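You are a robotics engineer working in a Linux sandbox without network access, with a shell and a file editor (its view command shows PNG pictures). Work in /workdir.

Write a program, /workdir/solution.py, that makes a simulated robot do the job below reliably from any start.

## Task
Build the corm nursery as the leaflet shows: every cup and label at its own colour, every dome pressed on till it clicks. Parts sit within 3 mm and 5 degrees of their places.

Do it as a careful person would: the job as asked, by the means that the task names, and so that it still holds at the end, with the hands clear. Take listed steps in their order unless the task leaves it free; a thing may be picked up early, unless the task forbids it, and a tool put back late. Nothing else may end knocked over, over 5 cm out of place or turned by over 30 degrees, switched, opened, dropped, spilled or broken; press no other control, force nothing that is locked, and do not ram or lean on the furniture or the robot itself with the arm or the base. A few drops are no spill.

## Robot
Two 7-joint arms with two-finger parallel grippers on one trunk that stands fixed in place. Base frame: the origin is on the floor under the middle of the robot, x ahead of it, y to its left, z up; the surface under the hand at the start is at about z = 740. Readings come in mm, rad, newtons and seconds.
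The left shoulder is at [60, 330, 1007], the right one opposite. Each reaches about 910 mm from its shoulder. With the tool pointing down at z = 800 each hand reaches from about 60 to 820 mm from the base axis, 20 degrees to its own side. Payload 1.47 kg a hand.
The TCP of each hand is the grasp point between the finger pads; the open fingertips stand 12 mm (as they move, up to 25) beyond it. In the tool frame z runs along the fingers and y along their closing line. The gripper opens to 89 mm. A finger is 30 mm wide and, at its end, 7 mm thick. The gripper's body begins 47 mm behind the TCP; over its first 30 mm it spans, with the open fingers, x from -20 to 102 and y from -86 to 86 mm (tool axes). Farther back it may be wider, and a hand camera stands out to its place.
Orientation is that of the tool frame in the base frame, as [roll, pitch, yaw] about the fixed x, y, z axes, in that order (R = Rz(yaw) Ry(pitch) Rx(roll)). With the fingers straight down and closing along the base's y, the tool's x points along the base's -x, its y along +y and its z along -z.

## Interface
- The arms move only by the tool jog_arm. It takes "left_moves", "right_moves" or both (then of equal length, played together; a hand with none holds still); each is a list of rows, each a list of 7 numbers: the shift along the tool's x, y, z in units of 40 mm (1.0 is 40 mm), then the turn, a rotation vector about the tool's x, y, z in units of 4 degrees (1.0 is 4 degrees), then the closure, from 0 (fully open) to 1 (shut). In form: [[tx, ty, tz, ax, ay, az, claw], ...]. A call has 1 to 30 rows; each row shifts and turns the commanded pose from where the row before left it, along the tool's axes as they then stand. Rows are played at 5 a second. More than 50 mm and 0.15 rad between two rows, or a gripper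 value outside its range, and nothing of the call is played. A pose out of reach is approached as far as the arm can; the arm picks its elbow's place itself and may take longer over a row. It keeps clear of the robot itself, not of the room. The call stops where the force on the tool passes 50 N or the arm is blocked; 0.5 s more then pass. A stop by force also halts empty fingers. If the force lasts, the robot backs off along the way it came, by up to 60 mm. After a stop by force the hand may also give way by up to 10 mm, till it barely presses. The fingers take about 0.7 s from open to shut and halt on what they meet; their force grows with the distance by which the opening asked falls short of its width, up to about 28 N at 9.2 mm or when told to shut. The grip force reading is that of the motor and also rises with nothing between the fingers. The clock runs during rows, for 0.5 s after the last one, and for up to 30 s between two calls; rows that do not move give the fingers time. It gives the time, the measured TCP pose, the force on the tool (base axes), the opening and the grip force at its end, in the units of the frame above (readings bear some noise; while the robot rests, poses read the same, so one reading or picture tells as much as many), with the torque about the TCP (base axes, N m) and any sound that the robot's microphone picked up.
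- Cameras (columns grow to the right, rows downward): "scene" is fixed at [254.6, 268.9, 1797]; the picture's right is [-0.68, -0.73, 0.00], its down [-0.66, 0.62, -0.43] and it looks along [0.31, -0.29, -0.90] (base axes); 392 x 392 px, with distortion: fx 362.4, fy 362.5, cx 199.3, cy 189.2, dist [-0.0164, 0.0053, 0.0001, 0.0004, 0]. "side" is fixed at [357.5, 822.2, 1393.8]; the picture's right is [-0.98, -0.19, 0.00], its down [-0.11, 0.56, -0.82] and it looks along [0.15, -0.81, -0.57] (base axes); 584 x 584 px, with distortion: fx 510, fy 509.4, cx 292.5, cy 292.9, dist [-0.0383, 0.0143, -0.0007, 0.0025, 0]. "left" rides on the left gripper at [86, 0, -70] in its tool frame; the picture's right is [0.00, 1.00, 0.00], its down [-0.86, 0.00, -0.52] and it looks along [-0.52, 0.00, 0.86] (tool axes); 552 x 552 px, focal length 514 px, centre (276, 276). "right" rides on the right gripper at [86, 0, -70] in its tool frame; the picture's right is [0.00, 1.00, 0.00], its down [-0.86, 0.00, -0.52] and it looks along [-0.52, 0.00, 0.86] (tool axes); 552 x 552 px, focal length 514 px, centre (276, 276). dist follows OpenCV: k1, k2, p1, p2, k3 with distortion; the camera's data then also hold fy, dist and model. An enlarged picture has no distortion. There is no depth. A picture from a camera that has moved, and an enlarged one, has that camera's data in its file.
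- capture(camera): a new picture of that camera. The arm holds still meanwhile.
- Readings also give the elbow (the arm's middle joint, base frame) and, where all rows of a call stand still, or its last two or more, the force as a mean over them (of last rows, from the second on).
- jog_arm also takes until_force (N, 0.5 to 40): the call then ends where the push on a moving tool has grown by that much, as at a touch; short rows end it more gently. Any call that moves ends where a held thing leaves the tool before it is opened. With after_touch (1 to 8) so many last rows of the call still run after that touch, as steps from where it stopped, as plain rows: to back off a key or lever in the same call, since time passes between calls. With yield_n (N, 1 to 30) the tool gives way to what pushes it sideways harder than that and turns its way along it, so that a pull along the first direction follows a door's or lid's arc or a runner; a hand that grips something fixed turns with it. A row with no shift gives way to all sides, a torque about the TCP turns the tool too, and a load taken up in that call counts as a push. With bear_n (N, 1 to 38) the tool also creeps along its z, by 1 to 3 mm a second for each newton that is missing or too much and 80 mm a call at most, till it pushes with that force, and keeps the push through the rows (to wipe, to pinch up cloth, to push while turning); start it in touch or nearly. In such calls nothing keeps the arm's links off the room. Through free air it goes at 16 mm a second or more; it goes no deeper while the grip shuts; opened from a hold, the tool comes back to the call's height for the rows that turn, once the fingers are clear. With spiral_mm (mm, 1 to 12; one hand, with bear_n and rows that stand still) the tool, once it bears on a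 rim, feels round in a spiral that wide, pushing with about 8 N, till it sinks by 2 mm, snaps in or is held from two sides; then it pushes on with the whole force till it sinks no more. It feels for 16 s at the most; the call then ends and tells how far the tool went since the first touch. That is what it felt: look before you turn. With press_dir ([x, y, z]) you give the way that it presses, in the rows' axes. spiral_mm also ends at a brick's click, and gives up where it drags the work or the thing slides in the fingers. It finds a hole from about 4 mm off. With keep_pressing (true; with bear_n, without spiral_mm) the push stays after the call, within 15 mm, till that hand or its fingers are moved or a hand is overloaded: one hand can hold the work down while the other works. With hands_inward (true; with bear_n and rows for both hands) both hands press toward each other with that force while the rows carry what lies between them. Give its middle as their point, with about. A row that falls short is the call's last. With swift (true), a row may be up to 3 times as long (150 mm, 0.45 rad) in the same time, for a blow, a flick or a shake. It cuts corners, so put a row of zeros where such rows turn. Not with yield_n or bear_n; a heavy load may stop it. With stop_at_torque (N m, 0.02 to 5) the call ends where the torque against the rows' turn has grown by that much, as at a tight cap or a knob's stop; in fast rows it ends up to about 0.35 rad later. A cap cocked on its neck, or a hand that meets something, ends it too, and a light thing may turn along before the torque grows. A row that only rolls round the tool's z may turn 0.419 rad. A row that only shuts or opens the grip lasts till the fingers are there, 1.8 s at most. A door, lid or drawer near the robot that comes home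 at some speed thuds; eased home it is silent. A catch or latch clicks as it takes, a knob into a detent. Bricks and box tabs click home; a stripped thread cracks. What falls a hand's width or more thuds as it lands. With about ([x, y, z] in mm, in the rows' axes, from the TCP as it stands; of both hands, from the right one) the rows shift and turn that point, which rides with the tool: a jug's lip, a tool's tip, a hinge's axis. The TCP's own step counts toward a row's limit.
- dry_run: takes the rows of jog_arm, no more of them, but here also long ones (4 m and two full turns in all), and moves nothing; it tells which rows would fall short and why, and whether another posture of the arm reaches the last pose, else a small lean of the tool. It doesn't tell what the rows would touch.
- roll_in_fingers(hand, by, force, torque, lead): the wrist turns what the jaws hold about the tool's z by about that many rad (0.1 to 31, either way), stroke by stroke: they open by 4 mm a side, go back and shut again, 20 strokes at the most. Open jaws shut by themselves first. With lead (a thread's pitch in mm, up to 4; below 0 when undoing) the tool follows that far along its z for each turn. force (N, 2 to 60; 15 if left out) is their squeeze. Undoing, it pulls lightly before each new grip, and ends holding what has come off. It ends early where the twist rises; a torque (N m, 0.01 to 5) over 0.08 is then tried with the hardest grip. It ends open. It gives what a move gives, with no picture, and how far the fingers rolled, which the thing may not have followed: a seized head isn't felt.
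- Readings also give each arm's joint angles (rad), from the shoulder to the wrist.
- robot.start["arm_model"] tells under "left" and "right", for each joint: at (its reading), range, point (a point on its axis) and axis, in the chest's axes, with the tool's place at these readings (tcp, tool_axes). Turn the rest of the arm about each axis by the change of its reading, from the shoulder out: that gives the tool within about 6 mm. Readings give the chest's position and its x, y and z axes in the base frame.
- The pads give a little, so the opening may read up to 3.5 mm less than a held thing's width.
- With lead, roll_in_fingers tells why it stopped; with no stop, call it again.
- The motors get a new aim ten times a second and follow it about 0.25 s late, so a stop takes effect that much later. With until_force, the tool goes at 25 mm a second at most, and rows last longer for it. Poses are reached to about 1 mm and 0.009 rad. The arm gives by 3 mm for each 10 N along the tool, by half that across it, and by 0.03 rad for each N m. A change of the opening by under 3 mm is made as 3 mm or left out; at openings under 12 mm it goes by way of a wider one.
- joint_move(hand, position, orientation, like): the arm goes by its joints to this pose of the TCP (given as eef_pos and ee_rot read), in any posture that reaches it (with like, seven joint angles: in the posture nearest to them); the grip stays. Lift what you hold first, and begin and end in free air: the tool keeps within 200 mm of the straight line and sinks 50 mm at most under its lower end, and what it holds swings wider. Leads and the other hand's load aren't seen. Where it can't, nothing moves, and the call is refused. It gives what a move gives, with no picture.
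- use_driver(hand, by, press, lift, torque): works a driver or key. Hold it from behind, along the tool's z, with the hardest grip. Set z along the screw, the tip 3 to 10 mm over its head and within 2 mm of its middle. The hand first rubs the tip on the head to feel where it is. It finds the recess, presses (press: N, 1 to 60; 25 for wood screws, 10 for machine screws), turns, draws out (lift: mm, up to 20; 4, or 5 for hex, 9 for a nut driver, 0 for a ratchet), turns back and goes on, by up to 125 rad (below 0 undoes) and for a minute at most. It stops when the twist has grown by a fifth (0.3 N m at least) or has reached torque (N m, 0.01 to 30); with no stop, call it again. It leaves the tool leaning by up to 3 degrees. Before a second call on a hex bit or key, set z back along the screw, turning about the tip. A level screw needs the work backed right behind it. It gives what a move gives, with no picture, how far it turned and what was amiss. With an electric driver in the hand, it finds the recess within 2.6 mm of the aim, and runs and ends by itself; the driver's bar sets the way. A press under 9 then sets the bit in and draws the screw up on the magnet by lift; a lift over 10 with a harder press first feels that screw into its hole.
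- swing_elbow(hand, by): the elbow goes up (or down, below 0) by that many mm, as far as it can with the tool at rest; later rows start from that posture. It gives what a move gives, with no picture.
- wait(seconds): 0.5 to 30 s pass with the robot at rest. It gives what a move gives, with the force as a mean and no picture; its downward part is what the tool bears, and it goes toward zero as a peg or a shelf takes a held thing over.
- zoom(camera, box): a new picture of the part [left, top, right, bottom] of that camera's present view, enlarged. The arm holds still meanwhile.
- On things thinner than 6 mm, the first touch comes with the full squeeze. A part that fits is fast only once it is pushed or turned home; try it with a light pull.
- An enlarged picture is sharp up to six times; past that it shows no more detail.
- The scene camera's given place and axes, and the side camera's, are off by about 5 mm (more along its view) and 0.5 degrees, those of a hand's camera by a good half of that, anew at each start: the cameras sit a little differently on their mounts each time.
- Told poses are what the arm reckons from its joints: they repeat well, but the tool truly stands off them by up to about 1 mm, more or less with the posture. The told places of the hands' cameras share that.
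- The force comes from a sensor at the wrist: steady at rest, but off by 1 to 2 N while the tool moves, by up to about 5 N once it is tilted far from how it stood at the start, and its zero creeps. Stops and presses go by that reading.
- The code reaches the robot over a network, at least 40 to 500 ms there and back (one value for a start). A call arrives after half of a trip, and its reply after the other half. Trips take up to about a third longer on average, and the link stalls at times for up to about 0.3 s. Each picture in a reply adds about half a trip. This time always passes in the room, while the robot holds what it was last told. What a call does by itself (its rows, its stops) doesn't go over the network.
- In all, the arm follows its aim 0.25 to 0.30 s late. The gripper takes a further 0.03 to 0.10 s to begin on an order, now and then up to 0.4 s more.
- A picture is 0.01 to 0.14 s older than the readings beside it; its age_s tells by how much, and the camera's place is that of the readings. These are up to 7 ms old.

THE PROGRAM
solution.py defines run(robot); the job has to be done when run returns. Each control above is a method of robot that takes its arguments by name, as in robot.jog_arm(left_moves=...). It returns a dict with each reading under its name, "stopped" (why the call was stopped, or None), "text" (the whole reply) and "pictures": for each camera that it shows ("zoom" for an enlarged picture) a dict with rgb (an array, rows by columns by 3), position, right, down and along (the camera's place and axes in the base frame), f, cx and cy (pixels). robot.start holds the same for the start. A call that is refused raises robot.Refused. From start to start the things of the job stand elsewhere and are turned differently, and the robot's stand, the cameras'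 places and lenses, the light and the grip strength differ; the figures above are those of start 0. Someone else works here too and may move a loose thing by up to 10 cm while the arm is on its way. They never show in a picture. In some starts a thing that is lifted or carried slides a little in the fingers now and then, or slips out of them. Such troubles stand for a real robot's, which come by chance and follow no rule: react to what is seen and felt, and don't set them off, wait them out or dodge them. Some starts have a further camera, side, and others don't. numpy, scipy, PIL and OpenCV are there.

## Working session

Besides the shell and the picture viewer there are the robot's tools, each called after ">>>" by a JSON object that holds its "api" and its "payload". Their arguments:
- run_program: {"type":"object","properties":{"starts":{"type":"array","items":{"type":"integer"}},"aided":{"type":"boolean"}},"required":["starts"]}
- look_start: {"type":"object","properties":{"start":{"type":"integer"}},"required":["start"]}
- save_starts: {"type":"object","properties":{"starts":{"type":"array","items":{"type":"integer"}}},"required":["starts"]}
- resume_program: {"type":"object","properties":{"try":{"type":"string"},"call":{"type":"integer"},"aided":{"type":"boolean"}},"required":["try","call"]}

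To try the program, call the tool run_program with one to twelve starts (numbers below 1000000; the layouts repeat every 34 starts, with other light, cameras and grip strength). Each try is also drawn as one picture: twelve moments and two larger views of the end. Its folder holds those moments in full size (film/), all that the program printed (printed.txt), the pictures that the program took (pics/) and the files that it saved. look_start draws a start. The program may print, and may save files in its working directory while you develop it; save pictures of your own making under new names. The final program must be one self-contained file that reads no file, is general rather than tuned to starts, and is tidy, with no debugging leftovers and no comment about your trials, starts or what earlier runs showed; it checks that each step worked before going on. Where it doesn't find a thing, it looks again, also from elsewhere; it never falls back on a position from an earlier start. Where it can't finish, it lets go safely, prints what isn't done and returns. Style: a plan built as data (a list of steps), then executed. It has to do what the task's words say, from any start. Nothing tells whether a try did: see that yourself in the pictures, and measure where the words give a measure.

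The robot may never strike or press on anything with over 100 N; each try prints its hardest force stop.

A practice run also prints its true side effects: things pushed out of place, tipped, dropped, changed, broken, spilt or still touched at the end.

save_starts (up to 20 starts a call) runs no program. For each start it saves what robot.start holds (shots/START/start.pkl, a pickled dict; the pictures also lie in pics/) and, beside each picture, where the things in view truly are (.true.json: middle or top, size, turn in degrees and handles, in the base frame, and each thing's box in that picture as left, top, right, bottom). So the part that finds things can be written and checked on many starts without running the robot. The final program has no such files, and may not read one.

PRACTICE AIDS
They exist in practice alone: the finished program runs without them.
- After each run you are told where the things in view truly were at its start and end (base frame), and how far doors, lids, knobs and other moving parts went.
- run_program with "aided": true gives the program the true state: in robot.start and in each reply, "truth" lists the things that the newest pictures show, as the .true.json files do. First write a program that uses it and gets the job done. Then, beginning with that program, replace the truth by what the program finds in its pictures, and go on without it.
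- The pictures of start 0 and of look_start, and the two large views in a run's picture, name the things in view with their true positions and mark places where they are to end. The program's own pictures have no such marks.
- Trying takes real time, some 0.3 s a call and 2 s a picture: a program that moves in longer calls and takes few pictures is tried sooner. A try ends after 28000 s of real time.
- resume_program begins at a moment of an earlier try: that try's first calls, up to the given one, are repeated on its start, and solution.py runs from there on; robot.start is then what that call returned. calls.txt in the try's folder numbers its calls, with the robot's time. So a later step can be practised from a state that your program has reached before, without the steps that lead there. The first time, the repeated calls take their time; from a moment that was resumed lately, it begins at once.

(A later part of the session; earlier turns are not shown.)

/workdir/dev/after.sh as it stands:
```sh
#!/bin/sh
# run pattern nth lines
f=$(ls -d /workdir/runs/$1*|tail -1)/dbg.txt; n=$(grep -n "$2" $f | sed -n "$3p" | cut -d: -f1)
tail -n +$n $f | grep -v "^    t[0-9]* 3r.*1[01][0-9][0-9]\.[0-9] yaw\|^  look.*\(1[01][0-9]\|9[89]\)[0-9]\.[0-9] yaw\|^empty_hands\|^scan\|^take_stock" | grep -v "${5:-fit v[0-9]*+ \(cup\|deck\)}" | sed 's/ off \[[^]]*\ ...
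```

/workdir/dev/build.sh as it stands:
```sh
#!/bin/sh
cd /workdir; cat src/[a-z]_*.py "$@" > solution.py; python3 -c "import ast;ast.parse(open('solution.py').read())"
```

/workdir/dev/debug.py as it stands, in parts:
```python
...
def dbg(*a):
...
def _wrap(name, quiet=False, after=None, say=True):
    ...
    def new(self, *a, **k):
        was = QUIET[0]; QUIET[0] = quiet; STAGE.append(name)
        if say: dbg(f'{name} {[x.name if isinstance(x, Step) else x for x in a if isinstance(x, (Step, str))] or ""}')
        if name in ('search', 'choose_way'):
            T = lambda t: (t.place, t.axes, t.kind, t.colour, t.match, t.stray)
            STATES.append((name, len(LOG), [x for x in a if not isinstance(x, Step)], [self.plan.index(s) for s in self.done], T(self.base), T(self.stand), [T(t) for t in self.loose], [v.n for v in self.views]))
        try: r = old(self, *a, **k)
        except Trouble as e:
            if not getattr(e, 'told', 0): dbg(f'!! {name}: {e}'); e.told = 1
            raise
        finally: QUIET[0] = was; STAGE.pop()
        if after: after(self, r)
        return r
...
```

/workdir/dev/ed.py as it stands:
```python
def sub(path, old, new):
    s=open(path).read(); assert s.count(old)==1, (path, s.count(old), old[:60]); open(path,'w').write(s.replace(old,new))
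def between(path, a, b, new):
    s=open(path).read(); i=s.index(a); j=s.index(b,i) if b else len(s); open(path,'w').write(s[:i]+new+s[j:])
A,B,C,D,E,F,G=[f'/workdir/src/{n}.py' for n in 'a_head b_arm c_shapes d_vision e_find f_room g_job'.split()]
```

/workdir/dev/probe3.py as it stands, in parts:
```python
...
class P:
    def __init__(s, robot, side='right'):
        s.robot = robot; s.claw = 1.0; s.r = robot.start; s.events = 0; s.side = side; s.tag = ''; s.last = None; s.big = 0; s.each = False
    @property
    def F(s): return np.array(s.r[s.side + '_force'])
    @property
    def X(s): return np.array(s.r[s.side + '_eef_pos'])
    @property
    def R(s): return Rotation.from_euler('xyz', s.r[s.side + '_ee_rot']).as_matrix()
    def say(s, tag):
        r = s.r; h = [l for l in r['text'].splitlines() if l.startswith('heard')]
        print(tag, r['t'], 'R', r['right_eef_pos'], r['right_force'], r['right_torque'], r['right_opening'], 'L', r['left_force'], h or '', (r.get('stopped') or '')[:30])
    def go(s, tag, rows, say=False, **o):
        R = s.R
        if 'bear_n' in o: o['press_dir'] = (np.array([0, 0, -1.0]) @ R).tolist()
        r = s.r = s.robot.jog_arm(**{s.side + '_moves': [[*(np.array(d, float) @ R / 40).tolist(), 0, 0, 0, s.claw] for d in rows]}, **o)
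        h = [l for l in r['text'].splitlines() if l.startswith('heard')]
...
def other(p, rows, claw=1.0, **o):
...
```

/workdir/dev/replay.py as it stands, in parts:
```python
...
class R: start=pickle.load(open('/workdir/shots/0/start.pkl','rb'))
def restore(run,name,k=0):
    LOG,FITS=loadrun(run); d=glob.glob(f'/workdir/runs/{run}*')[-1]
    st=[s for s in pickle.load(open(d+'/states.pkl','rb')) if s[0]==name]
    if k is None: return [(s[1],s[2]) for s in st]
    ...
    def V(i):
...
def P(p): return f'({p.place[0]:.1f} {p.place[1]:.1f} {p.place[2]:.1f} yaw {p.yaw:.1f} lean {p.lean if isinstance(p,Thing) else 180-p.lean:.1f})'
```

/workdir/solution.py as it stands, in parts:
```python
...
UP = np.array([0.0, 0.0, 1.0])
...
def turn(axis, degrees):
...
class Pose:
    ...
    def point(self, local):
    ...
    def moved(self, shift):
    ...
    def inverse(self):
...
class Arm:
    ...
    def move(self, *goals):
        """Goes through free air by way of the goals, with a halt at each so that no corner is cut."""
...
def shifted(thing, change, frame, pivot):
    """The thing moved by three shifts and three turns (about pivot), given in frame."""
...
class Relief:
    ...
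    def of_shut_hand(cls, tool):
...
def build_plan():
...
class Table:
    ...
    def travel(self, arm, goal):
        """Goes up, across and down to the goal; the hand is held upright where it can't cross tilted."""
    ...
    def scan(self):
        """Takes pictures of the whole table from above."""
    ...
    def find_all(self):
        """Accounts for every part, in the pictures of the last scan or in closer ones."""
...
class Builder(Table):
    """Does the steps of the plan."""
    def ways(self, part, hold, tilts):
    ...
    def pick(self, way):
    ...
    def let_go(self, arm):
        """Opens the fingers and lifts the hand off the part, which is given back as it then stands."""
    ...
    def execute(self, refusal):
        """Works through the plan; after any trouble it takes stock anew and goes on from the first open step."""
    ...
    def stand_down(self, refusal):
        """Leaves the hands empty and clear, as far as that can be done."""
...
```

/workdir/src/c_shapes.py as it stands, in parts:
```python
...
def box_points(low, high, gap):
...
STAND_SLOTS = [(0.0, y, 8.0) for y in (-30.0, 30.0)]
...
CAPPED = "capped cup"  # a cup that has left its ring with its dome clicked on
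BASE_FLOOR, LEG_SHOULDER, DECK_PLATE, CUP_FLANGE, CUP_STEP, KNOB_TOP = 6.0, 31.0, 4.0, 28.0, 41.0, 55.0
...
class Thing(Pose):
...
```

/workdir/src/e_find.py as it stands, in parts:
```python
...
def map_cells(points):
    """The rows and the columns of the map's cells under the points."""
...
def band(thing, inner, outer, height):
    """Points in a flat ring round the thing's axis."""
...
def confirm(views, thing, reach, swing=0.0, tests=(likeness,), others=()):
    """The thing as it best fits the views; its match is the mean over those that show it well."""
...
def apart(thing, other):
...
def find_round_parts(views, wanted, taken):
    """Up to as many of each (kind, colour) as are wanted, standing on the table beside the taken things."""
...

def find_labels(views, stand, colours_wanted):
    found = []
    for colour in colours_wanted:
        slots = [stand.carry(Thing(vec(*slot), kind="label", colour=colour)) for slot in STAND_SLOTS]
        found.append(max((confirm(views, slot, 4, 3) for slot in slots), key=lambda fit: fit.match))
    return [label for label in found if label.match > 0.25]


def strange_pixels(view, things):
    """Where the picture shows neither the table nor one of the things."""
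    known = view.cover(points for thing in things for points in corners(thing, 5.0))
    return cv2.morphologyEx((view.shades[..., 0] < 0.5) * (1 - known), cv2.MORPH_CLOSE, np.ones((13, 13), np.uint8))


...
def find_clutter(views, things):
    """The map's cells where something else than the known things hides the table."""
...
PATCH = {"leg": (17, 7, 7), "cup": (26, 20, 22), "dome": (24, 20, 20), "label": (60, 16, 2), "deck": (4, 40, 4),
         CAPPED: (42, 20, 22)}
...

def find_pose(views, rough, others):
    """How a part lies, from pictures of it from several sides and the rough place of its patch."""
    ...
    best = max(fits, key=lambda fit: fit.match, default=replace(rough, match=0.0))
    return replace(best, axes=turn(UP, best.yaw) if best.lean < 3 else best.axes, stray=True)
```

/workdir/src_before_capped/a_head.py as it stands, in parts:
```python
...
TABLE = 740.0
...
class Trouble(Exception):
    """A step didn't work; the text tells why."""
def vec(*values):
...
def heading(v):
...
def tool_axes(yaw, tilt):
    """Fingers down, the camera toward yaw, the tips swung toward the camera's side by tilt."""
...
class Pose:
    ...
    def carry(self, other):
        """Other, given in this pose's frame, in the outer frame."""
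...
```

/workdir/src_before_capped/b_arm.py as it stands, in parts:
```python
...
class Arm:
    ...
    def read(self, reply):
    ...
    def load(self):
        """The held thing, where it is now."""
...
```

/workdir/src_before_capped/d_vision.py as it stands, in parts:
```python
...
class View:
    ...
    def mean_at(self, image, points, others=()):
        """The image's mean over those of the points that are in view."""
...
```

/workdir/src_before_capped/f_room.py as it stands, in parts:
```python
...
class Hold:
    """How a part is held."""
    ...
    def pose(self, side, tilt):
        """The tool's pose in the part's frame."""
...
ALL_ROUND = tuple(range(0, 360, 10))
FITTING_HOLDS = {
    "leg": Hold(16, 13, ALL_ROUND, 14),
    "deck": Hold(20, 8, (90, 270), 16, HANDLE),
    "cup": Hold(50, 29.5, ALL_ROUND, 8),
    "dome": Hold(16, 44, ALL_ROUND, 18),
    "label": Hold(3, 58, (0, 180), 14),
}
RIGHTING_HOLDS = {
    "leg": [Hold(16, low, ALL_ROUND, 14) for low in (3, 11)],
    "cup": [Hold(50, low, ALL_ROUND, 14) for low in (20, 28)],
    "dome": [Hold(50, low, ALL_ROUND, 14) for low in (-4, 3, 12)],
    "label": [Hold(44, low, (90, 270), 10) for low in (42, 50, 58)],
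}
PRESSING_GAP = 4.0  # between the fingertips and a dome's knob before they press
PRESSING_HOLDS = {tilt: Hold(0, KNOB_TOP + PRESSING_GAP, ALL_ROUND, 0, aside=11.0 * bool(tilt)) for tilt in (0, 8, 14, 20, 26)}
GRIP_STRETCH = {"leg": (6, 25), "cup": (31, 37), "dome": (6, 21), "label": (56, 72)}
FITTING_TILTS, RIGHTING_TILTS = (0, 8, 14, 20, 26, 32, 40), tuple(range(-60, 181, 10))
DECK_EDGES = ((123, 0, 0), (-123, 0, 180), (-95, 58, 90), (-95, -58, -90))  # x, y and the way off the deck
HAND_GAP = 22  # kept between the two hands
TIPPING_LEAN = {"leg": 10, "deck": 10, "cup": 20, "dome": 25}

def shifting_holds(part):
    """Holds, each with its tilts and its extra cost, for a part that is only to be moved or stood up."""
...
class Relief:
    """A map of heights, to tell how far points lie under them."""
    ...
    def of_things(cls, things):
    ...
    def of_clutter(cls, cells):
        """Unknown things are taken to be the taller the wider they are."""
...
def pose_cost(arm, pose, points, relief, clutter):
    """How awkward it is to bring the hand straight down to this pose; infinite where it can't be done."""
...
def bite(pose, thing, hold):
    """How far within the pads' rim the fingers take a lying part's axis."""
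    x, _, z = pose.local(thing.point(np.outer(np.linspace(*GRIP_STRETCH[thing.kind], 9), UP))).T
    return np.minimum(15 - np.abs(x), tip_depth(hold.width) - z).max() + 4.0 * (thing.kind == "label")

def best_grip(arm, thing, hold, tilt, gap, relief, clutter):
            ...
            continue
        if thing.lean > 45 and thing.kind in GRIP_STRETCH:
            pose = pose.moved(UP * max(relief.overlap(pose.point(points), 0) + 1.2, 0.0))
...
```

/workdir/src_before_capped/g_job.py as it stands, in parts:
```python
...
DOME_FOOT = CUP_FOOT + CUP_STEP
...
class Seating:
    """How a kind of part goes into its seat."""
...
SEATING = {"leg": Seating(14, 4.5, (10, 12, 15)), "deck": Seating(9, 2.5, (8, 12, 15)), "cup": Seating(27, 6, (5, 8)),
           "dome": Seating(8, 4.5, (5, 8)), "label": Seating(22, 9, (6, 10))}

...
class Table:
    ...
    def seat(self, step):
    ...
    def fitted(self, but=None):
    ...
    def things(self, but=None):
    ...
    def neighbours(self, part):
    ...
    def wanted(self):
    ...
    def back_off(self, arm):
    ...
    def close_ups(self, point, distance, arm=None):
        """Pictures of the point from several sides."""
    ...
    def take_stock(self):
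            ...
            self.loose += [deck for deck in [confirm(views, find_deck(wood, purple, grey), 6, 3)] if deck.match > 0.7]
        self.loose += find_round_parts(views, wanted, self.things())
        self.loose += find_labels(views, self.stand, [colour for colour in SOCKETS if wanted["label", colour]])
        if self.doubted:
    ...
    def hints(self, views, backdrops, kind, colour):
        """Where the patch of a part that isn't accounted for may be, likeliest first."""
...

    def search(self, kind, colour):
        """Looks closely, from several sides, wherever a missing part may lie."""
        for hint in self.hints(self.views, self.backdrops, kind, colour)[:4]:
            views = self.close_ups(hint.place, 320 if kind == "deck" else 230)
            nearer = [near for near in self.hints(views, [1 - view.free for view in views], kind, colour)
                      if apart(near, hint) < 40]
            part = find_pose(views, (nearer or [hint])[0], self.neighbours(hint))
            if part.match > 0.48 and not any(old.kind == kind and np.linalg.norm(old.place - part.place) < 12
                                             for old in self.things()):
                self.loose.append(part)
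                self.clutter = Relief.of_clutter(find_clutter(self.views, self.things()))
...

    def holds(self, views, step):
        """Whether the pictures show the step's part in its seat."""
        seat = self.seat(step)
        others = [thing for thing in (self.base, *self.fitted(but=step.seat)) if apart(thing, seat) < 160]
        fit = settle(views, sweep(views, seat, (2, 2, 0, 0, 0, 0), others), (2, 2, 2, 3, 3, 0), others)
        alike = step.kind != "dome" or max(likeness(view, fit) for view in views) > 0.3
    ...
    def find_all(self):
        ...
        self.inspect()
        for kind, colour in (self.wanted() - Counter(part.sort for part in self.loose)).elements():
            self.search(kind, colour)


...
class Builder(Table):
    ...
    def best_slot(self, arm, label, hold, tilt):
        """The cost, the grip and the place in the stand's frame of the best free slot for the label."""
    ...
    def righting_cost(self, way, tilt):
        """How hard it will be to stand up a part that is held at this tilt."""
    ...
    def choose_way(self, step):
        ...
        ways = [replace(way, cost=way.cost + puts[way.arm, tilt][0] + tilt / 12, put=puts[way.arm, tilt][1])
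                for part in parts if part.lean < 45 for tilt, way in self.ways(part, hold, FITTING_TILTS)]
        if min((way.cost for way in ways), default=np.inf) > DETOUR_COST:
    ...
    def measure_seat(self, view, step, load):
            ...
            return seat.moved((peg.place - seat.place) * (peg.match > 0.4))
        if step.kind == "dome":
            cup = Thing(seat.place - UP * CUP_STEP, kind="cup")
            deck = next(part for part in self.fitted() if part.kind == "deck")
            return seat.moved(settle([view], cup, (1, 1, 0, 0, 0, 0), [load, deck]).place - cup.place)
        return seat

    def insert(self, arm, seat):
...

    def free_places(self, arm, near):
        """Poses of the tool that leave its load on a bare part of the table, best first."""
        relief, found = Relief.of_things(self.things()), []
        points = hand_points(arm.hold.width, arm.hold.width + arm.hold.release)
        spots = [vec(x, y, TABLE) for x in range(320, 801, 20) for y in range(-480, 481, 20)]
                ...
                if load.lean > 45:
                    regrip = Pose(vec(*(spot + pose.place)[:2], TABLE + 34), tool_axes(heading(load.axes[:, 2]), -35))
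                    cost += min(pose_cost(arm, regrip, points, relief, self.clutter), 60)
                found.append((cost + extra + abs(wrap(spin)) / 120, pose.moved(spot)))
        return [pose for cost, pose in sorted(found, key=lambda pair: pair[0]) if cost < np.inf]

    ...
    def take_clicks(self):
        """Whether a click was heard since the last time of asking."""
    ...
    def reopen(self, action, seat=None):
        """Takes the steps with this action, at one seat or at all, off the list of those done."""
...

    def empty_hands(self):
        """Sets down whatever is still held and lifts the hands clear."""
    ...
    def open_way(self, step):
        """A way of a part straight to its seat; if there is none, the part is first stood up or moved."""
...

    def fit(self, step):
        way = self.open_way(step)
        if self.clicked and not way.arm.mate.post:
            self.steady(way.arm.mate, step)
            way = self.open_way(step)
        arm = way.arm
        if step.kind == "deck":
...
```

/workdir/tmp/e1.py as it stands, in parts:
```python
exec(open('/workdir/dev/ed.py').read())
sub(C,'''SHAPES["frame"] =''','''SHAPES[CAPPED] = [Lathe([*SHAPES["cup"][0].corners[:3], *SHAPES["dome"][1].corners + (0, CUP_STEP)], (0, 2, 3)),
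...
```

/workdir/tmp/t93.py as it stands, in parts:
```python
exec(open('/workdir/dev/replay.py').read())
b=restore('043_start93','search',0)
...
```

```bash
cd /workdir && cat > tmp/e2.py <<'E'
exec(open('/workdir/dev/ed.py').read())
# ---- holds
sub(F,'''    "dome": Hold(16, 44, ALL_ROUND, 18),
    "label": Hold(3, 58, (0, 180), 14),
''','''    "dome": Hold(16, 44, ALL_ROUND, 18),
    CAPPED: Hold(16, CUP_STEP + 44, ALL_ROUND, 18),
    "label": Hold(3, 58, (0, 180), 14),
''')
sub(F,'''    "label": [Hold(44, low, (90, 270), 10) for low in (42, 50, 58)],
''','''    CAPPED: [Hold(50, low, ALL_ROUND, 14) for low in (24, 36)] + [FITTING_HOLDS[CAPPED]],
    "label": [Hold(44, low, (90, 270), 10) for low in (42, 50, 58)] + [Hold(3, 50, (0, 180), 14)],
''')
sub(F,'''GRIP_STRETCH = {"leg": (6, 25), "cup": (31, 37), "dome": (6, 21), "label": (56, 72)}
''','''# For a kind of part and a width between the pads: the stretch of the part's axis on which it is that wide.
GRIP_STRETCH = {("leg", 16): (6, 25), ("cup", 50): (31, 37), ("dome", 50): (6, 21), ("label", 44): (56, 72),
                ("label", 3): (56, 72), (CAPPED, 50): (31, 62), (CAPPED, 16): (87, 94)}
''')
sub(F,'''"cup": 20, "dome": 25}''','''"cup": 20, "dome": 25, CAPPED: 14}''')
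sub(F,'''*GRIP_STRETCH[thing.kind], 9)''','''*GRIP_STRETCH[thing.kind, hold.width], 9)''')
sub(F,'''4.0 * (thing.kind == "label")''','''4.0 * (thing.kind == "label" and hold.width > 6)''')
sub(F,'''thing.kind in GRIP_STRETCH:''','''thing.kind in RIGHTING_HOLDS:''')
# ---- labels in the stand
between(E,'def find_labels','def strange_pixels','''def find_labels(views, stand, colours_wanted):
    """The labels of these colours that stand in the stand, no two in one slot."""
    fits = []
    for colour in colours_wanted:
        slots = [stand.carry(Thing(vec(*slot), kind="label", colour=colour)) for slot in STAND_SLOTS]
        fits.append(max((confirm(views, slot, 4, 3) for slot in slots), key=lambda fit: fit.match))
    return [fit for fit in fits
            if fit.match > 0.25 and not any(apart(fit, other) < 10 and other.match > fit.match for other in fits)]


''')
# ---- the job
sub(G,'''           "dome": Seating(8, 4.5, (5, 8)), "label"''','''           "dome": Seating(8, 4.5, (5, 8)), CAPPED: Seating(27, 6, (5, 8)), "label"''')
sub(G,'''        self.loose += find_round_parts(views, wanted, self.things())
''','''        if not (self.clicked and any(kind == "cup" for kind, _ in wanted)):
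            self.loose += find_round_parts(views, wanted, self.things())
''')
sub(G,'''            part = find_pose(views, (nearer or [hint])[0], self.neighbours(hint))
            if part.match > 0.48 and not any(old.kind == kind and np.linalg.norm(old.place - part.place) < 12
                                             for old in self.things()):
''','''            part = max((find_pose(views, replace((nearer or [hint])[0], kind=form), self.neighbours(hint))
                        for form in forms), key=lambda fit: fit.match)
            if part.match > 0.48 and not any(old.kind in forms and np.linalg.norm(old.place - part.place) < 12
                                             for old in self.things()):
''')
sub(G,'''        for hint in self.hints(self.views, self.backdrops, kind, colour)[:4]:
''','''        forms = [kind, CAPPED] if kind == "cup" and self.clicked else [kind]
        for hint in self.hints(self.views, self.backdrops, kind, colour)[:4]:
''')
sub(G,'''        for kind, colour in (self.wanted() - Counter(part.sort for part in self.loose)).elements():
            self.search(kind, colour)
''','''        while missing := self.wanted() - Counter(sort for part in self.loose for sort in part.made_of):
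            self.search(*next(iter(missing)))
''')
sub(C,'''    @property
    def skin(self):
        """Points all''','''    @property
    def made_of(self):
        return [("cup", self.colour), ("dome", None)] if self.kind == CAPPED else [self.sort]

    @property
    def skin(self):
        """Points all''')
sub(G,'''                for part in parts if part.lean < 45 for tilt, way''','''                for part in parts if part.lean < 45 or part.kind == "label"
                for tilt, way''')
sub(G,'''    def free_places(self, arm, near):
        """Poses of the tool that leave its load on a bare part of the table, best first."""
        relief, found = Relief.of_things(self.things()), []
''','''    def next_grip(self, arm):
        """The arm and the tilt with which the held part is best stood up, should it be left lying."""
        if arm.held.kind != "label":
            return arm, 55
        options = product(self.arms, (-60, -50, -40, -30, -20, 60, 70))
        return min(options, key=lambda option: self.best_slot(option[0], arm.held, RIGHTING_HOLDS["label"][1], option[1])[0]
                   + 60 / abs(option[1]))

    def free_places(self, arm, near):
        """Poses of the tool that leave its load on a bare part of the table, best first."""
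        relief, found, (taker, tilt) = Relief.of_things(self.things()), [], self.next_grip(arm)
''')
sub(G,'''                    regrip = Pose(vec(*(spot + pose.place)[:2], TABLE + 34), tool_axes(heading(load.axes[:, 2]), -35))
                    cost += min(pose_cost(arm, regrip, points, relief, self.clutter), 60)
''','''                    regrip = Pose(vec(*(spot + pose.place)[:2], TABLE + 34),
                                  tool_axes(heading(np.sign(tilt) * load.axes[:, 2]), tilt - 90 * np.sign(tilt)))
                    cost += min(pose_cost(taker, regrip, points, relief, self.clutter), 60)
''')
sub(G,'''    def fit(self, step):
        way = self.open_way(step)
''','''    def fit(self, step):
        """Takes a part to its seat and checks that it shows there."""
        if step.kind == "cup" and any(part.sort == (CAPPED, step.colour) for part in self.loose):
            step = replace(step, kind=CAPPED)
        way = self.open_way(step)
''')
sub(G,'''        if step.kind == "dome":
            self.reopen("press_home", step.seat)
            (self.clicked.add if self.take_clicks() else self.clicked.discard)(step.seat)
        self.done.append(step)
        self.back_off(arm)
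''','''        self.tick_off(step)
        self.back_off(arm)
''')
sub(G,'''    def empty_hands(self):''','''    def tick_off(self, step):
        """Notes that the step's part is in its seat, and what that means for the dome's click there."""
        top = (*step.seat[:2], DOME_FOOT)
        if step.kind == "dome":
            self.reopen("press_home", top)
            (self.clicked.add if self.take_clicks() else self.clicked.discard)(top)
        if step.kind == CAPPED:
            self.clicked.add(top)
            self.done += [other for other in self.plan if other.seat in (step.seat, top) and other not in self.done]
        else:
            self.done.append(step)

    def empty_hands(self):''')
sub(G,'''        others = [thing for thing in (self.base, *self.fitted(but=step.seat)) if apart(thing, seat) < 160]
''','''        others = [thing for thing in (self.base, *self.fitted(but=step.seat)) if apart(thing, seat) < 160]
''')
E
python3 tmp/e2.py; cat dev/probe3.py | head -30; sed -n 484,530p runs/043_start93/calls.txt | tr '\n' ';'; grep -n "^\[array" runs/043_start93/dbg.txt; ls shots | tr '\n' ' '
```

```text
import numpy as np
from scipy.spatial.transform import Rotation
class Bang(Exception): pass
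class P:
    def __init__(s, robot, side='right'):
        s.robot = robot; s.claw = 1.0; s.r = robot.start; s.events = 0; s.side = side; s.tag = ''; s.last = None; s.big = 0; s.each = False
    @property
    def F(s): return np.array(s.r[s.side + '_force'])
    @property
    def X(s): return np.array(s.r[s.side + '_eef_pos'])
    @property
    def R(s): return Rotation.from_euler('xyz', s.r[s.side + '_ee_rot']).as_matrix()
    def say(s, tag):
        r = s.r; h = [l for l in r['text'].splitlines() if l.startswith('heard')]
        print(tag, r['t'], 'R', r['right_eef_pos'], r['right_force'], r['right_torque'], r['right_opening'], 'L', r['left_force'], h or '', (r.get('stopped') or '')[:30])
    def go(s, tag, rows, say=False, **o):
        R = s.R
        if 'bear_n' in o: o['press_dir'] = (np.array([0, 0, -1.0]) @ R).tolist()
        r = s.r = s.robot.jog_arm(**{s.side + '_moves': [[*(np.array(d, float) @ R / 40).tolist(), 0, 0, 0, s.claw] for d in rows]}, **o)
        h = [l for l in r['text'].splitlines() if l.startswith('heard')]
        if h or say or r.get('stopped') and 'until_force' not in o: s.say(s.tag + ' ' + tag)
        if s.each: s.check(tag)
        if any('pop' in x or 'thud' in x for x in h): s.events += 1
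        return r
    def z(s, tag, zs, say=False, **o): return s.go(tag, [(0, 0, z) for z in zs], say, **o)
    def check(s, tag=''):
        r = s.robot.capture(camera='scene')
        h = [l for l in r['text'].splitlines() if l.startswith('heard')]
        now = [(t['name'], np.array(t['centre'], float), t['yaw']) for t in r['truth'] if 'corm' in t['name'] or 'dome' in t['name']]
        if s.last:
484 1267.9 s jog_arm;485 1271.0 s jog_arm;486 1271.6 s capture;487 1274.4 s jog_arm;488 1277.7 s joint_move;489 1280.9 s jog_arm;490 1282.8 s jog_arm;491 1284.8 s jog_arm;492 1288.0 s jog_arm;493 1290.2 s jog_arm;494 1296.0 s jog_arm;495 1296.7 s capture;496 1302.1 s jog_arm;497 1302.7 s capture;498 1308.1 s jog_arm;499 1308.8 s capture;500 1313.8 s jog_arm;501 1314.6 s capture;502 1317.7 s jog_arm;503 1320.4 s joint_move;504 1322.9 s jog_arm;505 1324.9 s jog_arm;506 1327.6 s joint_move;507 1330.5 s jog_arm;508 1331.2 s capture;509 1336.4 s jog_arm;510 1337.2 s capture;511 1342.5 s jog_arm;512 1343.2 s capture;513 1348.3 s jog_arm;514 1349.0 s capture;515 1352.2 s jog_arm;516 1355.6 s joint_move;517 1358.9 s jog_arm;518 1360.9 s jog_arm;519 1364.1 s joint_move;520 1367.0 s jog_arm;521 1367.9 s capture;522 1373.1 s jog_arm;523 1373.8 s capture;524 1379.0 s jog_arm;525 1379.7 s capture;526 1384.7 s jog_arm;527 1385.3 s capture;528 1388.5 s jog_arm;529 1392.3 s joint_move;530 1395.6 s jog_arm;25:[array([-0.54,  1.5 , -2.9 ,  0.07, -0.01, -0.13]), array([ 0.21, -0.97,  1.86,  0.11, -0.19, -0.32])]
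0 1 10 11 12 13 14 15 16 17 18 19 2 20 21 22 23 24 25 26 27 28 29 3 30 31 32 33 4 5 6 7 8 9 
```

```bash
cd /workdir && cat > dev/mkresume.py <<'E'
# usage: mkresume.py RUN n_done [scenario code] -> dev/tmp_resume.py
import base64
exec(open('/workdir/dev/replay.py').read())
run,n=sys.argv[1],int(sys.argv[2]); scenario=sys.argv[3] if len(sys.argv)>3 else 'pass'
L=restore(run,'choose_way',None); first=restore(run,'choose_way',0)
d=glob.glob(f'/workdir/runs/{run}*')[-1]
st=[s for s in pickle.load(open(d+'/states.pkl','rb')) if s[0]=='choose_way']
k=max(i for i,s in enumerate(st) if len(s[3])<=n and not any(t[5] for t in s[6])); b=restore(run,'choose_way',k)
errs=[[e['err'] for e in b.LOG if e['side']==s][-1].round(3).tolist() for s in ('left','right')]
masks=[base64.b64encode(cv2.imencode('.png',m.astype(np.uint8))[1]).decode() for m in first.backdrops]
open('/workdir/dev/tmp_resume.py','w').write(f'''
import base64
MODEL = {R.start['arm_model']!r}
MASKS = {masks!r}
def toss(b, n, shift, tilt=0, spin=0):
    step = [s for s in b.plan if s.kind == 'cup'][n]
    b.done = [s for s in b.done if not (s.kind and s.seat[:2] == step.seat[:2])]
    part = replace(b.seat(step), kind=CAPPED); b.loose.append(part)
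    way = min((w for t, w in b.ways(part, FITTING_HOLDS[CAPPED], (0,))), key=lambda w: w.cost); arm = way.arm
    b.pick(way)
    goal = shifted(arm.load, vec(*shift, *(tilt * vec(np.cos(np.radians(spin)), np.sin(np.radians(spin)), 0))), np.eye(3), arm.load.point((0, 0, 20)))
    if np.hypot(*shift[:2]) > 30: b.travel(arm, goal.carry(arm.held.inverse()))
    else: arm.move(arm.aim.moved(UP * shift[2]), goal.carry(arm.held.inverse()))
    dbg('TOSS', P(arm.load)); b.let_go(arm); arm.move(arm.aim.moved(UP * 80)); b.last_mishap = arm.tool
def _run(robot):
    robot.start.setdefault('arm_model', MODEL)
    b = Builder(robot, build_plan())
    b.done = b.plan[:{n}]; b.clicked = {{s.seat for s in b.done if s.action == 'press_home'}}
    b.base = Thing(vec(*{b.base.place.round(2).tolist()}), turn(UP, {b.base.yaw:.2f}), 'base')
    for arm, e in zip(b.arms, {errs}): arm.mount_error = vec(*e); arm.claw = 0.0
    b.backdrops = [cv2.imdecode(np.frombuffer(base64.b64decode(m), np.uint8), 0).astype(np.float32) for m in MASKS]
    for arm in b.arms:
        if arm.opening < 1 and arm.tool.place[2] < 820:
            arm.claw = 1.0; arm.post = Relief.of_shut_hand(arm.tool)
    def again():
        b.scan(); b.find_all()
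    again()
    {scenario}
    b.execute(robot.Refused); b.stand_down(robot.Refused)
    print('open:', [s.name for s in b.plan if s not in b.done])
''')
E
python3 dev/mkresume.py 043_start93 27 && dev/build.sh dev/debug.py dev/tmp_resume.py && wc -c solution.py && python3 - <<'E'
exec(open('/workdir/dev/offline.py').read())
print([(i,s.name) for i,s in enumerate(build_plan())][-5:])
E
```

```text
136520 solution.py
[(22, 'dome on purple cup 2 pressed till it clicks'), (23, 'dome on purple cup 3 pressed till it clicks'), (24, 'white label in its socket'), (25, 'purple label in its socket'), (26, 'look over the finished nursery')]
```

```bash
cd /workdir && python3 dev/mkresume.py 043_start93 26 && dev/build.sh dev/debug.py dev/tmp_resume.py
```

```text
(no output)
```

>>> {"api": "resume_program", "payload": {"try": "043_start93", "call": 501}}

```text
start 93: the program ran to its end; ended at 3223 s after 611 calls; force stops 0; side effects: none; picture: runs/044_start93/film.png
truly, at the start (base frame, mm): nursery base middle [551.0, -4.0, 750.0], turned -92.0 degrees; deck leg middle [539.0, -302.0, 760.0], turned -59.0 degrees; deck leg middle [408.0, -119.0, 760.0], turned 153.0 degrees; deck leg middle [875.0, -286.0, 760.0], turned -128.0 degrees; deck leg middle [670.0, -222.0, 760.0], turned -137.0 degrees; cup deck middle [722.0, 0.0, 754.0], turned -90.0 degrees; white corm cup middle [502.0, 202.0, 776.0], turned 71.0 degrees; white corm cup middle [741.0, 381.0, 776.0], turned 25.0 degrees; white corm cup middle [707.0, 181.0, 776.0], turned -4.0 degrees; white name label middle [434.0, 383.0, 787.0], turned -62.0 degrees; purple corm cup middle [613.0, 309.0, 776.0], turned 170.0 degrees; purple corm cup middle [618.0, 220.0, 776.0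], turned -157.0 degrees; purple corm cup middle [716.0, 293.0, 776.0], turned 31.0 degrees; purple name label middle [487.0, 411.0, 787.0], turned -62.0 degrees; clear dome middle [538.0, -237.0, 767.0], turned 94.0 degrees; clear dome middle [610.0, -232.0, 767.0], turned 94.0 degrees
truly, at the end (base frame, mm): nursery base middle [551.0, -3.0, 750.0], turned -91.0 degrees; deck leg middle [602.0, -125.0, 766.0], turned 8.0 degrees; deck leg middle [494.0, -122.0, 766.0], turned 151.0 degrees; deck leg middle [608.0, 117.0, 766.0], turned -144.0 degrees; deck leg middle [500.0, 120.0, 766.0], turned -131.0 degrees; cup deck middle [551.0, -2.0, 791.0], turned -92.0 degrees; white corm cup middle [512.0, -91.0, 789.0], turned 122.0 degrees; white corm cup middle [516.0, 50.0, 789.0], turned -78.0 degrees; white corm cup middle [501.0, -20.0, 803.0], turned 59.0 degrees; white name label middle [526.0, 102.0, 820.0], turned -92.0 degrees; purple corm cup middle [585.0, -23.0, 789.0], turned 123.0 degrees; purple corm cup middle [584.0, -93.0, 789.0], turned 163.0 degrees; purple corm cup middle [761.0, -16.0, 765.0], turned -55.0 degrees; purple name label middle [582.0, 100.0, 820.0], turned -92.0 degrees; clear dome middle [585.0, -23.0, 822.0], turned 98.0 degrees; clear dome middle [787.0, 3.0, 765.0], turned -55.0 degrees
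white cup 2 in its ring: the hand met something on its way to the capped cup
white cup 2 in its ring: a cup wasn't found
white cup 2 in its ring: a cup wasn't found
white cup 2 in its ring: the hand met something on its way to the capped cup
white cup 2 in its ring: a cup wasn't found
white cup 2 in its ring: a cup wasn't found
white cup 2 in its ring: a cup wasn't found
white cup 2 in its ring: a cup wasn't found
open: ['white cup 2 in its ring', 'purple cup 1 in its ring', 'dome on white cup 2', 'dome on purple cup 1', 'look over the finished nursery']
```

```bash
cd /workdir; dev/after.sh 044_start93 "^search" 1 90 "fit v[0-9]*+ \(cup\|deck\|dome\|label\)" | cut -c1-170
```

```text
search ['cup', 'white']
   hints [(786, 0, 762, 0.53), (484, -22, 819, 0.46), (624, -502, 762, 0.22)]
  look 28 left (778.4 54.4 880.5 yaw -81.1 lean 39.0)
  look 29 left (742.5 19.5 883.3 yaw -24.3 lean 36.1)
  look 30 left (741.1 -29.2 881.5 yaw 32.9 lean 39.1)
  look 31 left (773.1 5.9 891.9 yaw -24.3 lean 21.2)
   hints [(870, -30, 765, 0.84), (838, 106, 762, 0.81), (786, -2, 762, 0.78)]
   pose from [786.  -2. 762.] 19s
   pose from [786.  -2. 762.] 22s
    fit v28+ capped cup (732.3 -33.4 765.3 yaw -146.9 lean 90.5) d [-53.7 -31.4   3.3] r [-26.1  87.8  25.9] m 0.77
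search ['cup', 'purple']
   hints [(748, -18, 804, 0.61)]
  look 32 right (720.8 3.6 930.5 yaw -37.9 lean 29.9)
  look 33 right (704.3 -37.2 926.1 yaw 24.2 lean 36.3)
  look 34 right (745.8 -52.8 929.9 yaw 87.1 lean 29.7)
  look 35 right (746.7 -17.7 935.3 yaw 24.6 lean 15.3)
   hints [(752, -20, 804, 0.64), (876, 64, 762, 0.15), (852, -112, 765, 0.15)]
   pose from [752. -20. 804.] 18s
   pose from [752. -20. 804.] 20s
    fit v32+ capped cup (733.9 -32.5 768.3 yaw 34.0 lean 84.3) d [-18.1 -12.5 -35.7] r [-24.9  81.6  27.6] m 0.45
search ['dome']
   hints [(476, -20, 802, 0.71), (534, -568, 760, 0.3), (624, -500, 760, 0.24)]
  look 36 right (480.7 -23.7 933.7 yaw -38.2 lean 12.1)
  look 37 right (447.9 -41.0 928.6 yaw 36.3 lean 29.8)
  look 38 right (473.4 -14.2 932.9 yaw 111.8 lean 12.2)
  look 39 right (502.7 -0.0 929.2 yaw 36.7 lean 0.2)
   hints [(476, -20, 805, 0.7), (184, -68, 760, 0.6)]
   pose from [476. -20. 805.] 20s
choose_way ['white cup 2 in its ring']
  left cost 125.2 (732.3 -33.4 765.3 yaw -146.9 lean 90.5) pick (808.0 25.4 778.1 yaw 38.1 lean 31.3) DETOUR rel 100 low 85.0 gap 18 aside 0.0
pick 
  look 40 left (807.7 25.5 842.6 yaw 38.1 lean 31.4)
    fit v40 capped cup (732.0 -34.0 765.3 yaw -147.0 lean 90.5) d [-0.3  0.2  0. ] r [ 0.  -0.  -0.1] m 0.93
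    t1729 3r  (807.6 25.5 842.0 yaw 38.0 lean 31.4) F [0.7, -1.0, 0.2] op 33.5 
    t1732 13r unti5.0 (807.8 25.2 804.3 yaw 38.0 lean 31.3) F [0.8, -1.0, -0.4] op 33.5 ['touch']
!! pick: the hand met something on its way to the capped cup
    t1734 3r  (807.9 25.2 804.6 yaw 38.0 lean 31.4) F [0.6, -1.1, -0.1] op 41.8 
base 550,-2 0.74; stand 460,397 1.00
inspect 
search ['cup', 'white']
   hints [(788, -2, 762, 0.62), (484, -22, 813, 0.46), (624, -502, 762, 0.22)]
  look 53 right (742.7 27.4 881.5 yaw -32.7 lean 38.9)
  look 54 right (745.0 -21.1 884.1 yaw 24.2 lean 36.2)
  look 55 right (779.8 -55.6 881.1 yaw 81.1 lean 38.9)
  look 56 right (773.8 -8.1 892.5 yaw 24.5 lean 21.2)
   hints [(870, -30, 765, 0.83), (846, 108, 762, 0.81), (784, -2, 762, 0.78)]
   pose from [784.  -2. 762.] 19s
   pose from [784.  -2. 762.] 22s
    fit v53+ capped cup (732.4 -35.2 765.3 yaw -145.8 lean 90.6) d [-51.6 -33.2   3.3] r [-27.   87.7  26.7] m 0.81
search ['cup', 'purple']
   hints [(748, -20, 804, 0.61)]
  look 57 right (720.4 2.1 930.5 yaw -38.3 lean 29.8)
  look 58 right (704.5 -39.7 925.7 yaw 24.6 lean 35.8)
  look 59 right (746.0 -55.3 930.2 yaw 86.8 lean 30.0)
  look 60 right (747.1 -19.8 935.1 yaw 24.4 lean 15.0)
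   hints [(752, -22, 804, 0.64), (856, -112, 762, 0.14), (880, 64, 762, 0.13)]
   pose from [752. -22. 804.] 17s
   pose from [752. -22. 804.] 19s
    fit v57+ capped cup (732.5 -35.1 766.0 yaw 34.2 lean 89.5) d [-19.5 -13.1 -38. ] r [-26.7  86.6  26.9] m 0.72
!! search: a cup wasn't found
base 551,-2 0.73; stand 460,396 1.00
inspect 
search ['cup', 'white']
   hints [(784, -2, 762, 0.54), (484, -22, 819, 0.46), (624, -502, 762, 0.22)]
  look 73 right (738.1 26.9 881.6 yaw -32.8 lean 39.2)
  look 74 right (740.9 -22.1 884.2 yaw 24.3 lean 36.2)
  look 75 right (775.6 -55.8 881.7 yaw 81.2 lean 38.9)
  look 76 right (770.4 -8.0 892.5 yaw 24.4 lean 21.3)
   hints [(872, -30, 762, 0.83), (784, 0, 762, 0.78), (844, 108, 762, 0.8)]
   pose from [784.   0. 762.] 19s
   pose from [784.   0. 762.] 22s
    fit v73+ capped cup (732.1 -35.2 765.7 yaw -145.8 lean 90.6) d [-51.9 -35.2   3.7] r [-27.   87.6  26.7] m 0.76
search ['cup', 'purple']
   hints [(748, -20, 804, 0.61)]
  look 77 right (720.5 1.8 930.3 yaw -38.0 lean 30.0)
  look 78 right (704.9 -39.8 925.7 yaw 24.1 lean 36.0)
  look 79 right (746.5 -54.9 930.1 yaw 86.5 lean 30.0)
  look 80 right (746.7 -20.0 935.0 yaw 24.2 lean 15.1)
   hints [(752, -22, 804, 0.64), (858, -114, 762, 0.14), (878, 62, 765, 0.13)]
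   pose from [752. -22. 804.] 18s
   pose from [752. -22. 804.] 20s
    fit v77+ capped cup (732.5 -35.1 766.8 yaw 34.1 lean 88.3) d [-19.5 -13.1 -37.2] r [-26.2  85.5  27. ] m 0.66
!! search: a cup wasn't found
base 551,-3 0.75; stand 460,397 1.00
inspect 
search ['cup', 'white']
   hints [(788, -2, 762, 0.62), (484, -22, 822, 0.46), (624, -502, 762, 0.22)]
  look 93 right (742.7 27.0 881.6 yaw -32.8 lean 39.1)
  look 94 right (744.9 -21.6 884.0 yaw 24.0 lean 35.7)
  look 95 right (779.5 -55.7 881.4 yaw 81.1 lean 38.9)
```

```bash
cd /workdir && cat > tmp/e3.py <<'E'
exec(open('/workdir/dev/ed.py').read())
sub(E,'''def find_pose(views''','''def colour_of(views, part, others):
    """Whether a cup or a label, however it lies, is purple or white."""
    if part.kind == "label":
        points = part.point(box_points((-4, 0, 6), (4, 0, 74), 4.0))
    else:
        points = np.vstack([band(part, radius, radius, height) for radius, height in ((19, 12), (25, 31), (25, 37))])
    purple = max(view.mean_at(view.shades, points, [*others, part][:len(others) + (part.kind != "label")])[2] for view in views)
    return "purple" if purple > 0.4 else "white"


def find_pose(views''')
sub(E,'''    purple = max(view.mean_at(view.shades, points, [*others, part][:len(others) + (part.kind != "label")])[2] for view in views)
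    return "purple" if purple > 0.4 else "white"
''','''        others = [*others, part]
    return "purple" if np.median([view.mean_at(view.shades, points, others)[2] for view in views]) > 0.25 else "white"
''')
sub(E,'''    return replace(best, axes=turn(UP, best.yaw) if best.lean < 3 else best.axes, stray=True)''',
'''    return replace(best, axes=turn(UP, best.yaw) if best.lean < 3 else best.axes, stray=True,
                   colour=rough.colour and colour_of(views, best, others))''')
between(G,'    def search(self','    def holds(self','''    def missing(self):
        """The sorts of the parts that are wanted but haven't been found."""
        return list(self.wanted() - Counter(sort for part in self.loose for sort in part.made_of))

    def search(self, kind, colour):
        """Looks closely, from several sides, wherever a missing part may lie."""
        forms = [kind, CAPPED] if kind == "cup" and self.clicked else [kind]
        for hint in self.hints(self.views, self.backdrops, kind, colour)[:4]:
            views = self.close_ups(hint.place, 320 if kind == "deck" else 230)
            nearer = [near for near in self.hints(views, [1 - view.free for view in views], kind, colour)
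                      if apart(near, hint) < 40]
            part = max((find_pose(views, replace((nearer or [hint])[0], kind=form), self.neighbours(hint))
                        for form in forms), key=lambda fit: fit.match)
            known = any(old.kind in forms and np.linalg.norm(old.place - part.place) < 12 for old in self.things())
            if part.match > 0.48 and not known and (kind, part.colour) in self.missing():
                self.loose.append(part)
                self.clutter = Relief.of_clutter(find_clutter(self.views, self.things()))
                return
        raise Trouble(f"a {kind} wasn't found")

''')
sub(G,'''        while missing := self.wanted() - Counter(sort for part in self.loose for sort in part.made_of):
            self.search(*next(iter(missing)))
''','''        while self.missing():
            self.search(*self.missing()[0])
''')
E
python3 tmp/e3.py; cat > tmp/t93.py <<'E'
exec(open('/workdir/dev/replay.py').read())
b=restore('044_start93','choose_way',0)
print([(t.kind,P(t)) for t in b.loose])
part=b.loose[0]; part.colour='purple'; b.loose=[part]
for ns,f in (((28,29,30,31),part),((36,37,38,39),Thing(vec(523.4,-21.9,774.3),turn(UP,175.5)@turn((0,1,0),39.2),CAPPED))):
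    views=[b.V(i) for i in ns]; print(colour_of(views,f,b.neighbours(f)))
b.clutter=Relief.of_clutter(find_clutter(b.views,b.things()))
out=[]
for other,tilts,extra in shifting_holds(part):
    for tilt,w in b.ways(part,other,tilts):
        out.append((w.cost+extra+b.righting_cost(w,tilt),w.cost,tilt,w.arm.side,other.width,other.low,other.gap,P(part.carry(w.pick))))
for o in sorted(out)[:12]: print(o)
m=b.clutter.maps[0]; im=np.clip((m-TABLE)*2,0,255).astype(np.uint8); im=cv2.cvtColor(im,8)
im[map_cells(part.skin)]=(0,0,255)
cv2.imwrite('tmp/b.png',np.hstack([cv2.resize(im[::-1,::-1],None,fx=1.38,fy=1.38)[:552],cv2.resize(cv2.imread('start0/pics/000_side.png'),(552,552))]))
E
python3 tmp/t93.py
```

```text
[('capped cup', '(732.3 -33.4 765.3 yaw -146.9 lean 90.5)'), ('cup', '(743.5 -24.9 793.9 yaw -150.3 lean 144.1)'), ('dome', '(497.7 -19.7 806.3 yaw 175.8 lean 39.5)')]
purple
white
(np.float64(33.24334457524893), np.float64(3.243344575248934), 110, 'right', 50, 24, 18, '(757.8 -16.8 777.9 yaw 33.1 lean 19.5)')
(np.float64(33.64450665936176), np.float64(3.64450665936176), 120, 'right', 50, 24, 18, '(753.9 -19.3 776.9 yaw 33.1 lean 29.5)')
(np.float64(34.560149999295184), np.float64(4.560149999295184), 120, 'left', 50, 24, 18, '(752.8 -17.6 776.7 yaw 38.8 lean 31.0)')
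(np.float64(34.914298114967046), np.float64(4.9142981149670435), 110, 'left', 50, 24, 18, '(756.6 -14.9 777.7 yaw 36.7 lean 21.8)')
(np.float64(34.9442455214306), np.float64(4.944245521430605), 130, 'left', 50, 24, 18, '(748.9 -20.4 775.4 yaw 41.3 lean 40.5)')
(np.float64(36.191331793150134), np.float64(6.191331793150133), 130, 'right', 50, 36, 18, '(760.0 -15.4 775.5 yaw 33.1 lean 39.5)')
(np.float64(36.198170469978606), np.float64(6.198170469978605), 130, 'right', 50, 24, 18, '(750.9 -23.5 775.4 yaw 24.9 lean 40.5)')
(np.float64(36.24334457524893), np.float64(3.243344575248934), 110, 'right', 50, 24, 8, '(757.8 -16.8 777.9 yaw 33.1 lean 19.5)')
(np.float64(36.41622624743812), np.float64(3.41622624743812), 120, 'right', 50, 24, 8, '(753.9 -19.3 776.9 yaw 33.1 lean 29.5)')
(np.float64(36.5503024173276), np.float64(6.5503024173276), 130, 'left', 50, 36, 18, '(759.0 -13.9 775.3 yaw 41.3 lean 40.5)')
(np.float64(36.58430941012507), np.float64(6.584309410125074), 100, 'left', 50, 24, 18, '(759.0 -10.5 777.6 yaw 36.6 lean 22.0)')
(np.float64(37.02996804465674), np.float64(4.029968044656737), 120, 'left', 50, 24, 8, '(752.8 -17.6 776.7 yaw 38.8 lean 31.0)')
```

View /workdir/tmp/b.png

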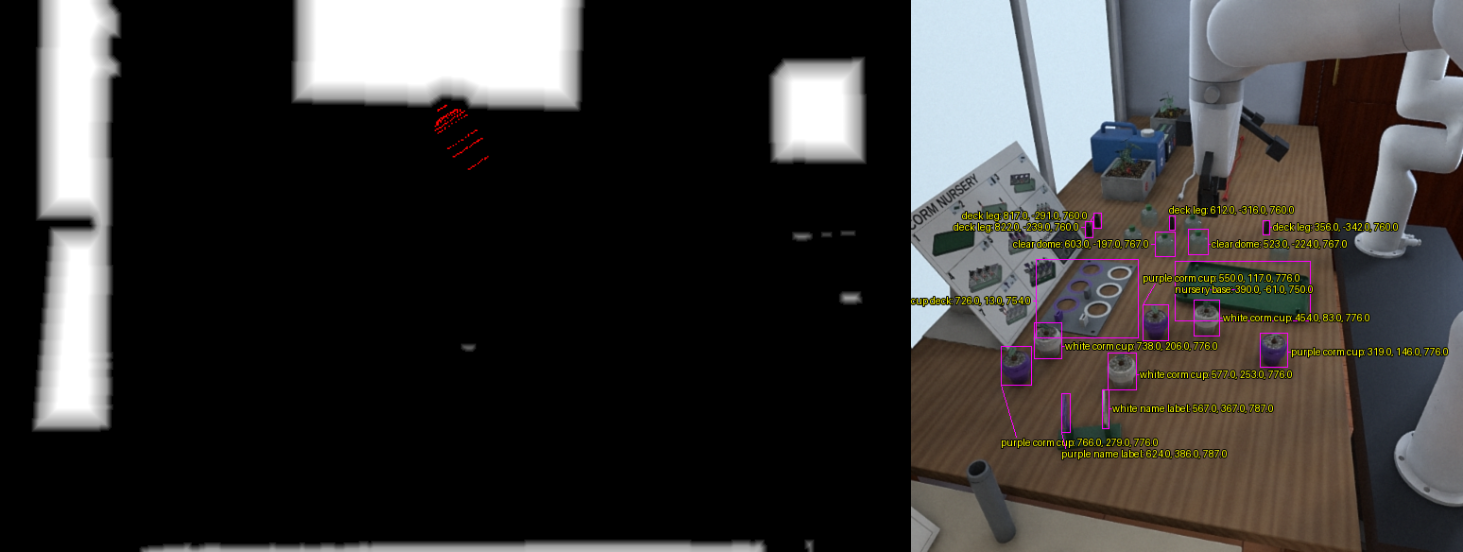

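```bash
cd /workdir && cat > tmp/e4.py <<'E'
exec(open('/workdir/dev/ed.py').read())
sub(G,'''            known = any(old.kind in forms and np.linalg.norm(old.place - part.place) < 12 for old in self.things())
''','''            known = any(old.kind in forms and coincide(old, part) for old in self.things())
''')
sub(E,'''def colour_of(''','''def coincide(part, other):
    """Whether two finds are one and the same part."""
    first, second = (thing.point(UP * PATCH[thing.kind][0]) for thing in (part, other))
    return part.colour == other.colour and np.linalg.norm(first - second) < 1.3 * PATCH[part.kind][1]


def colour_of(''')
sub('/workdir/dev/mkresume.py',"import base64\nMODEL","import base64\nTRIES = 4\nMODEL")
E
python3 tmp/e4.py; python3 dev/mkresume.py 043_start93 26 && dev/build.sh dev/debug.py dev/tmp_resume.py
```

```text
(no output)
```

>>> {"api": "resume_program", "payload": {"try": "043_start93", "call": 501}}

```text
start 93: the program ran to its end; ended at 2064 s after 276 calls; force stops 0; side effects: none; picture: runs/045_start93/film.png
truly, at the start (base frame, mm): nursery base middle [551.0, -4.0, 750.0], turned -92.0 degrees; deck leg middle [539.0, -302.0, 760.0], turned -59.0 degrees; deck leg middle [408.0, -119.0, 760.0], turned 153.0 degrees; deck leg middle [875.0, -286.0, 760.0], turned -128.0 degrees; deck leg middle [670.0, -222.0, 760.0], turned -137.0 degrees; cup deck middle [722.0, 0.0, 754.0], turned -90.0 degrees; white corm cup middle [502.0, 202.0, 776.0], turned 71.0 degrees; white corm cup middle [741.0, 381.0, 776.0], turned 25.0 degrees; white corm cup middle [707.0, 181.0, 776.0], turned -4.0 degrees; white name label middle [434.0, 383.0, 787.0], turned -62.0 degrees; purple corm cup middle [613.0, 309.0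, 776.0], turned 170.0 degrees; purple corm cup middle [618.0, 220.0, 776.0], turned -157.0 degrees; purple corm cup middle [716.0, 293.0, 776.0], turned 31.0 degrees; purple name label middle [487.0, 411.0, 787.0], turned -62.0 degrees; clear dome middle [538.0, -237.0, 767.0], turned 94.0 degrees; clear dome middle [610.0, -232.0, 767.0], turned 94.0 degrees
truly, at the end (base frame, mm): nursery base middle [551.0, -3.0, 750.0], turned -92.0 degrees; deck leg middle [494.0, -122.0, 766.0], turned 151.0 degrees; deck leg middle [608.0, 116.0, 766.0], turned -144.0 degrees; deck leg middle [500.0, 119.0, 766.0], turned -131.0 degrees; cup deck middle [551.0, -3.0, 791.0], turned -92.0 degrees; white corm cup middle [512.0, -92.0, 789.0], turned 122.0 degrees; white corm cup middle [517.0, 49.0, 789.0], turned -79.0 degrees; white corm cup middle [514.0, -22.0, 789.0], turned 65.0 degrees; white name label middle [527.0, 101.0, 820.0], turned -92.0 degrees; purple corm cup middle [586.0, -24.0, 789.0], turned 123.0 degrees; purple corm cup middle [584.0, -94.0, 789.0], turned 163.0 degrees; purple corm cup middle [588.0, 46.0, 789.0], turned 169.0 degrees; purple name label middle [583.0, 99.0, 820.0], turned -92.0 degrees; clear dome middle [586.0, -24.0, 822.0], turned 97.0 degrees; clear dome middle [588.0, 46.0, 822.0], turned -168.0 degrees; clear dome middle [512.0, -92.0, 822.0], turned 84.0 degrees
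purple cup 1 in its ring: the capped cup had to be laid down another way round
open: []
```

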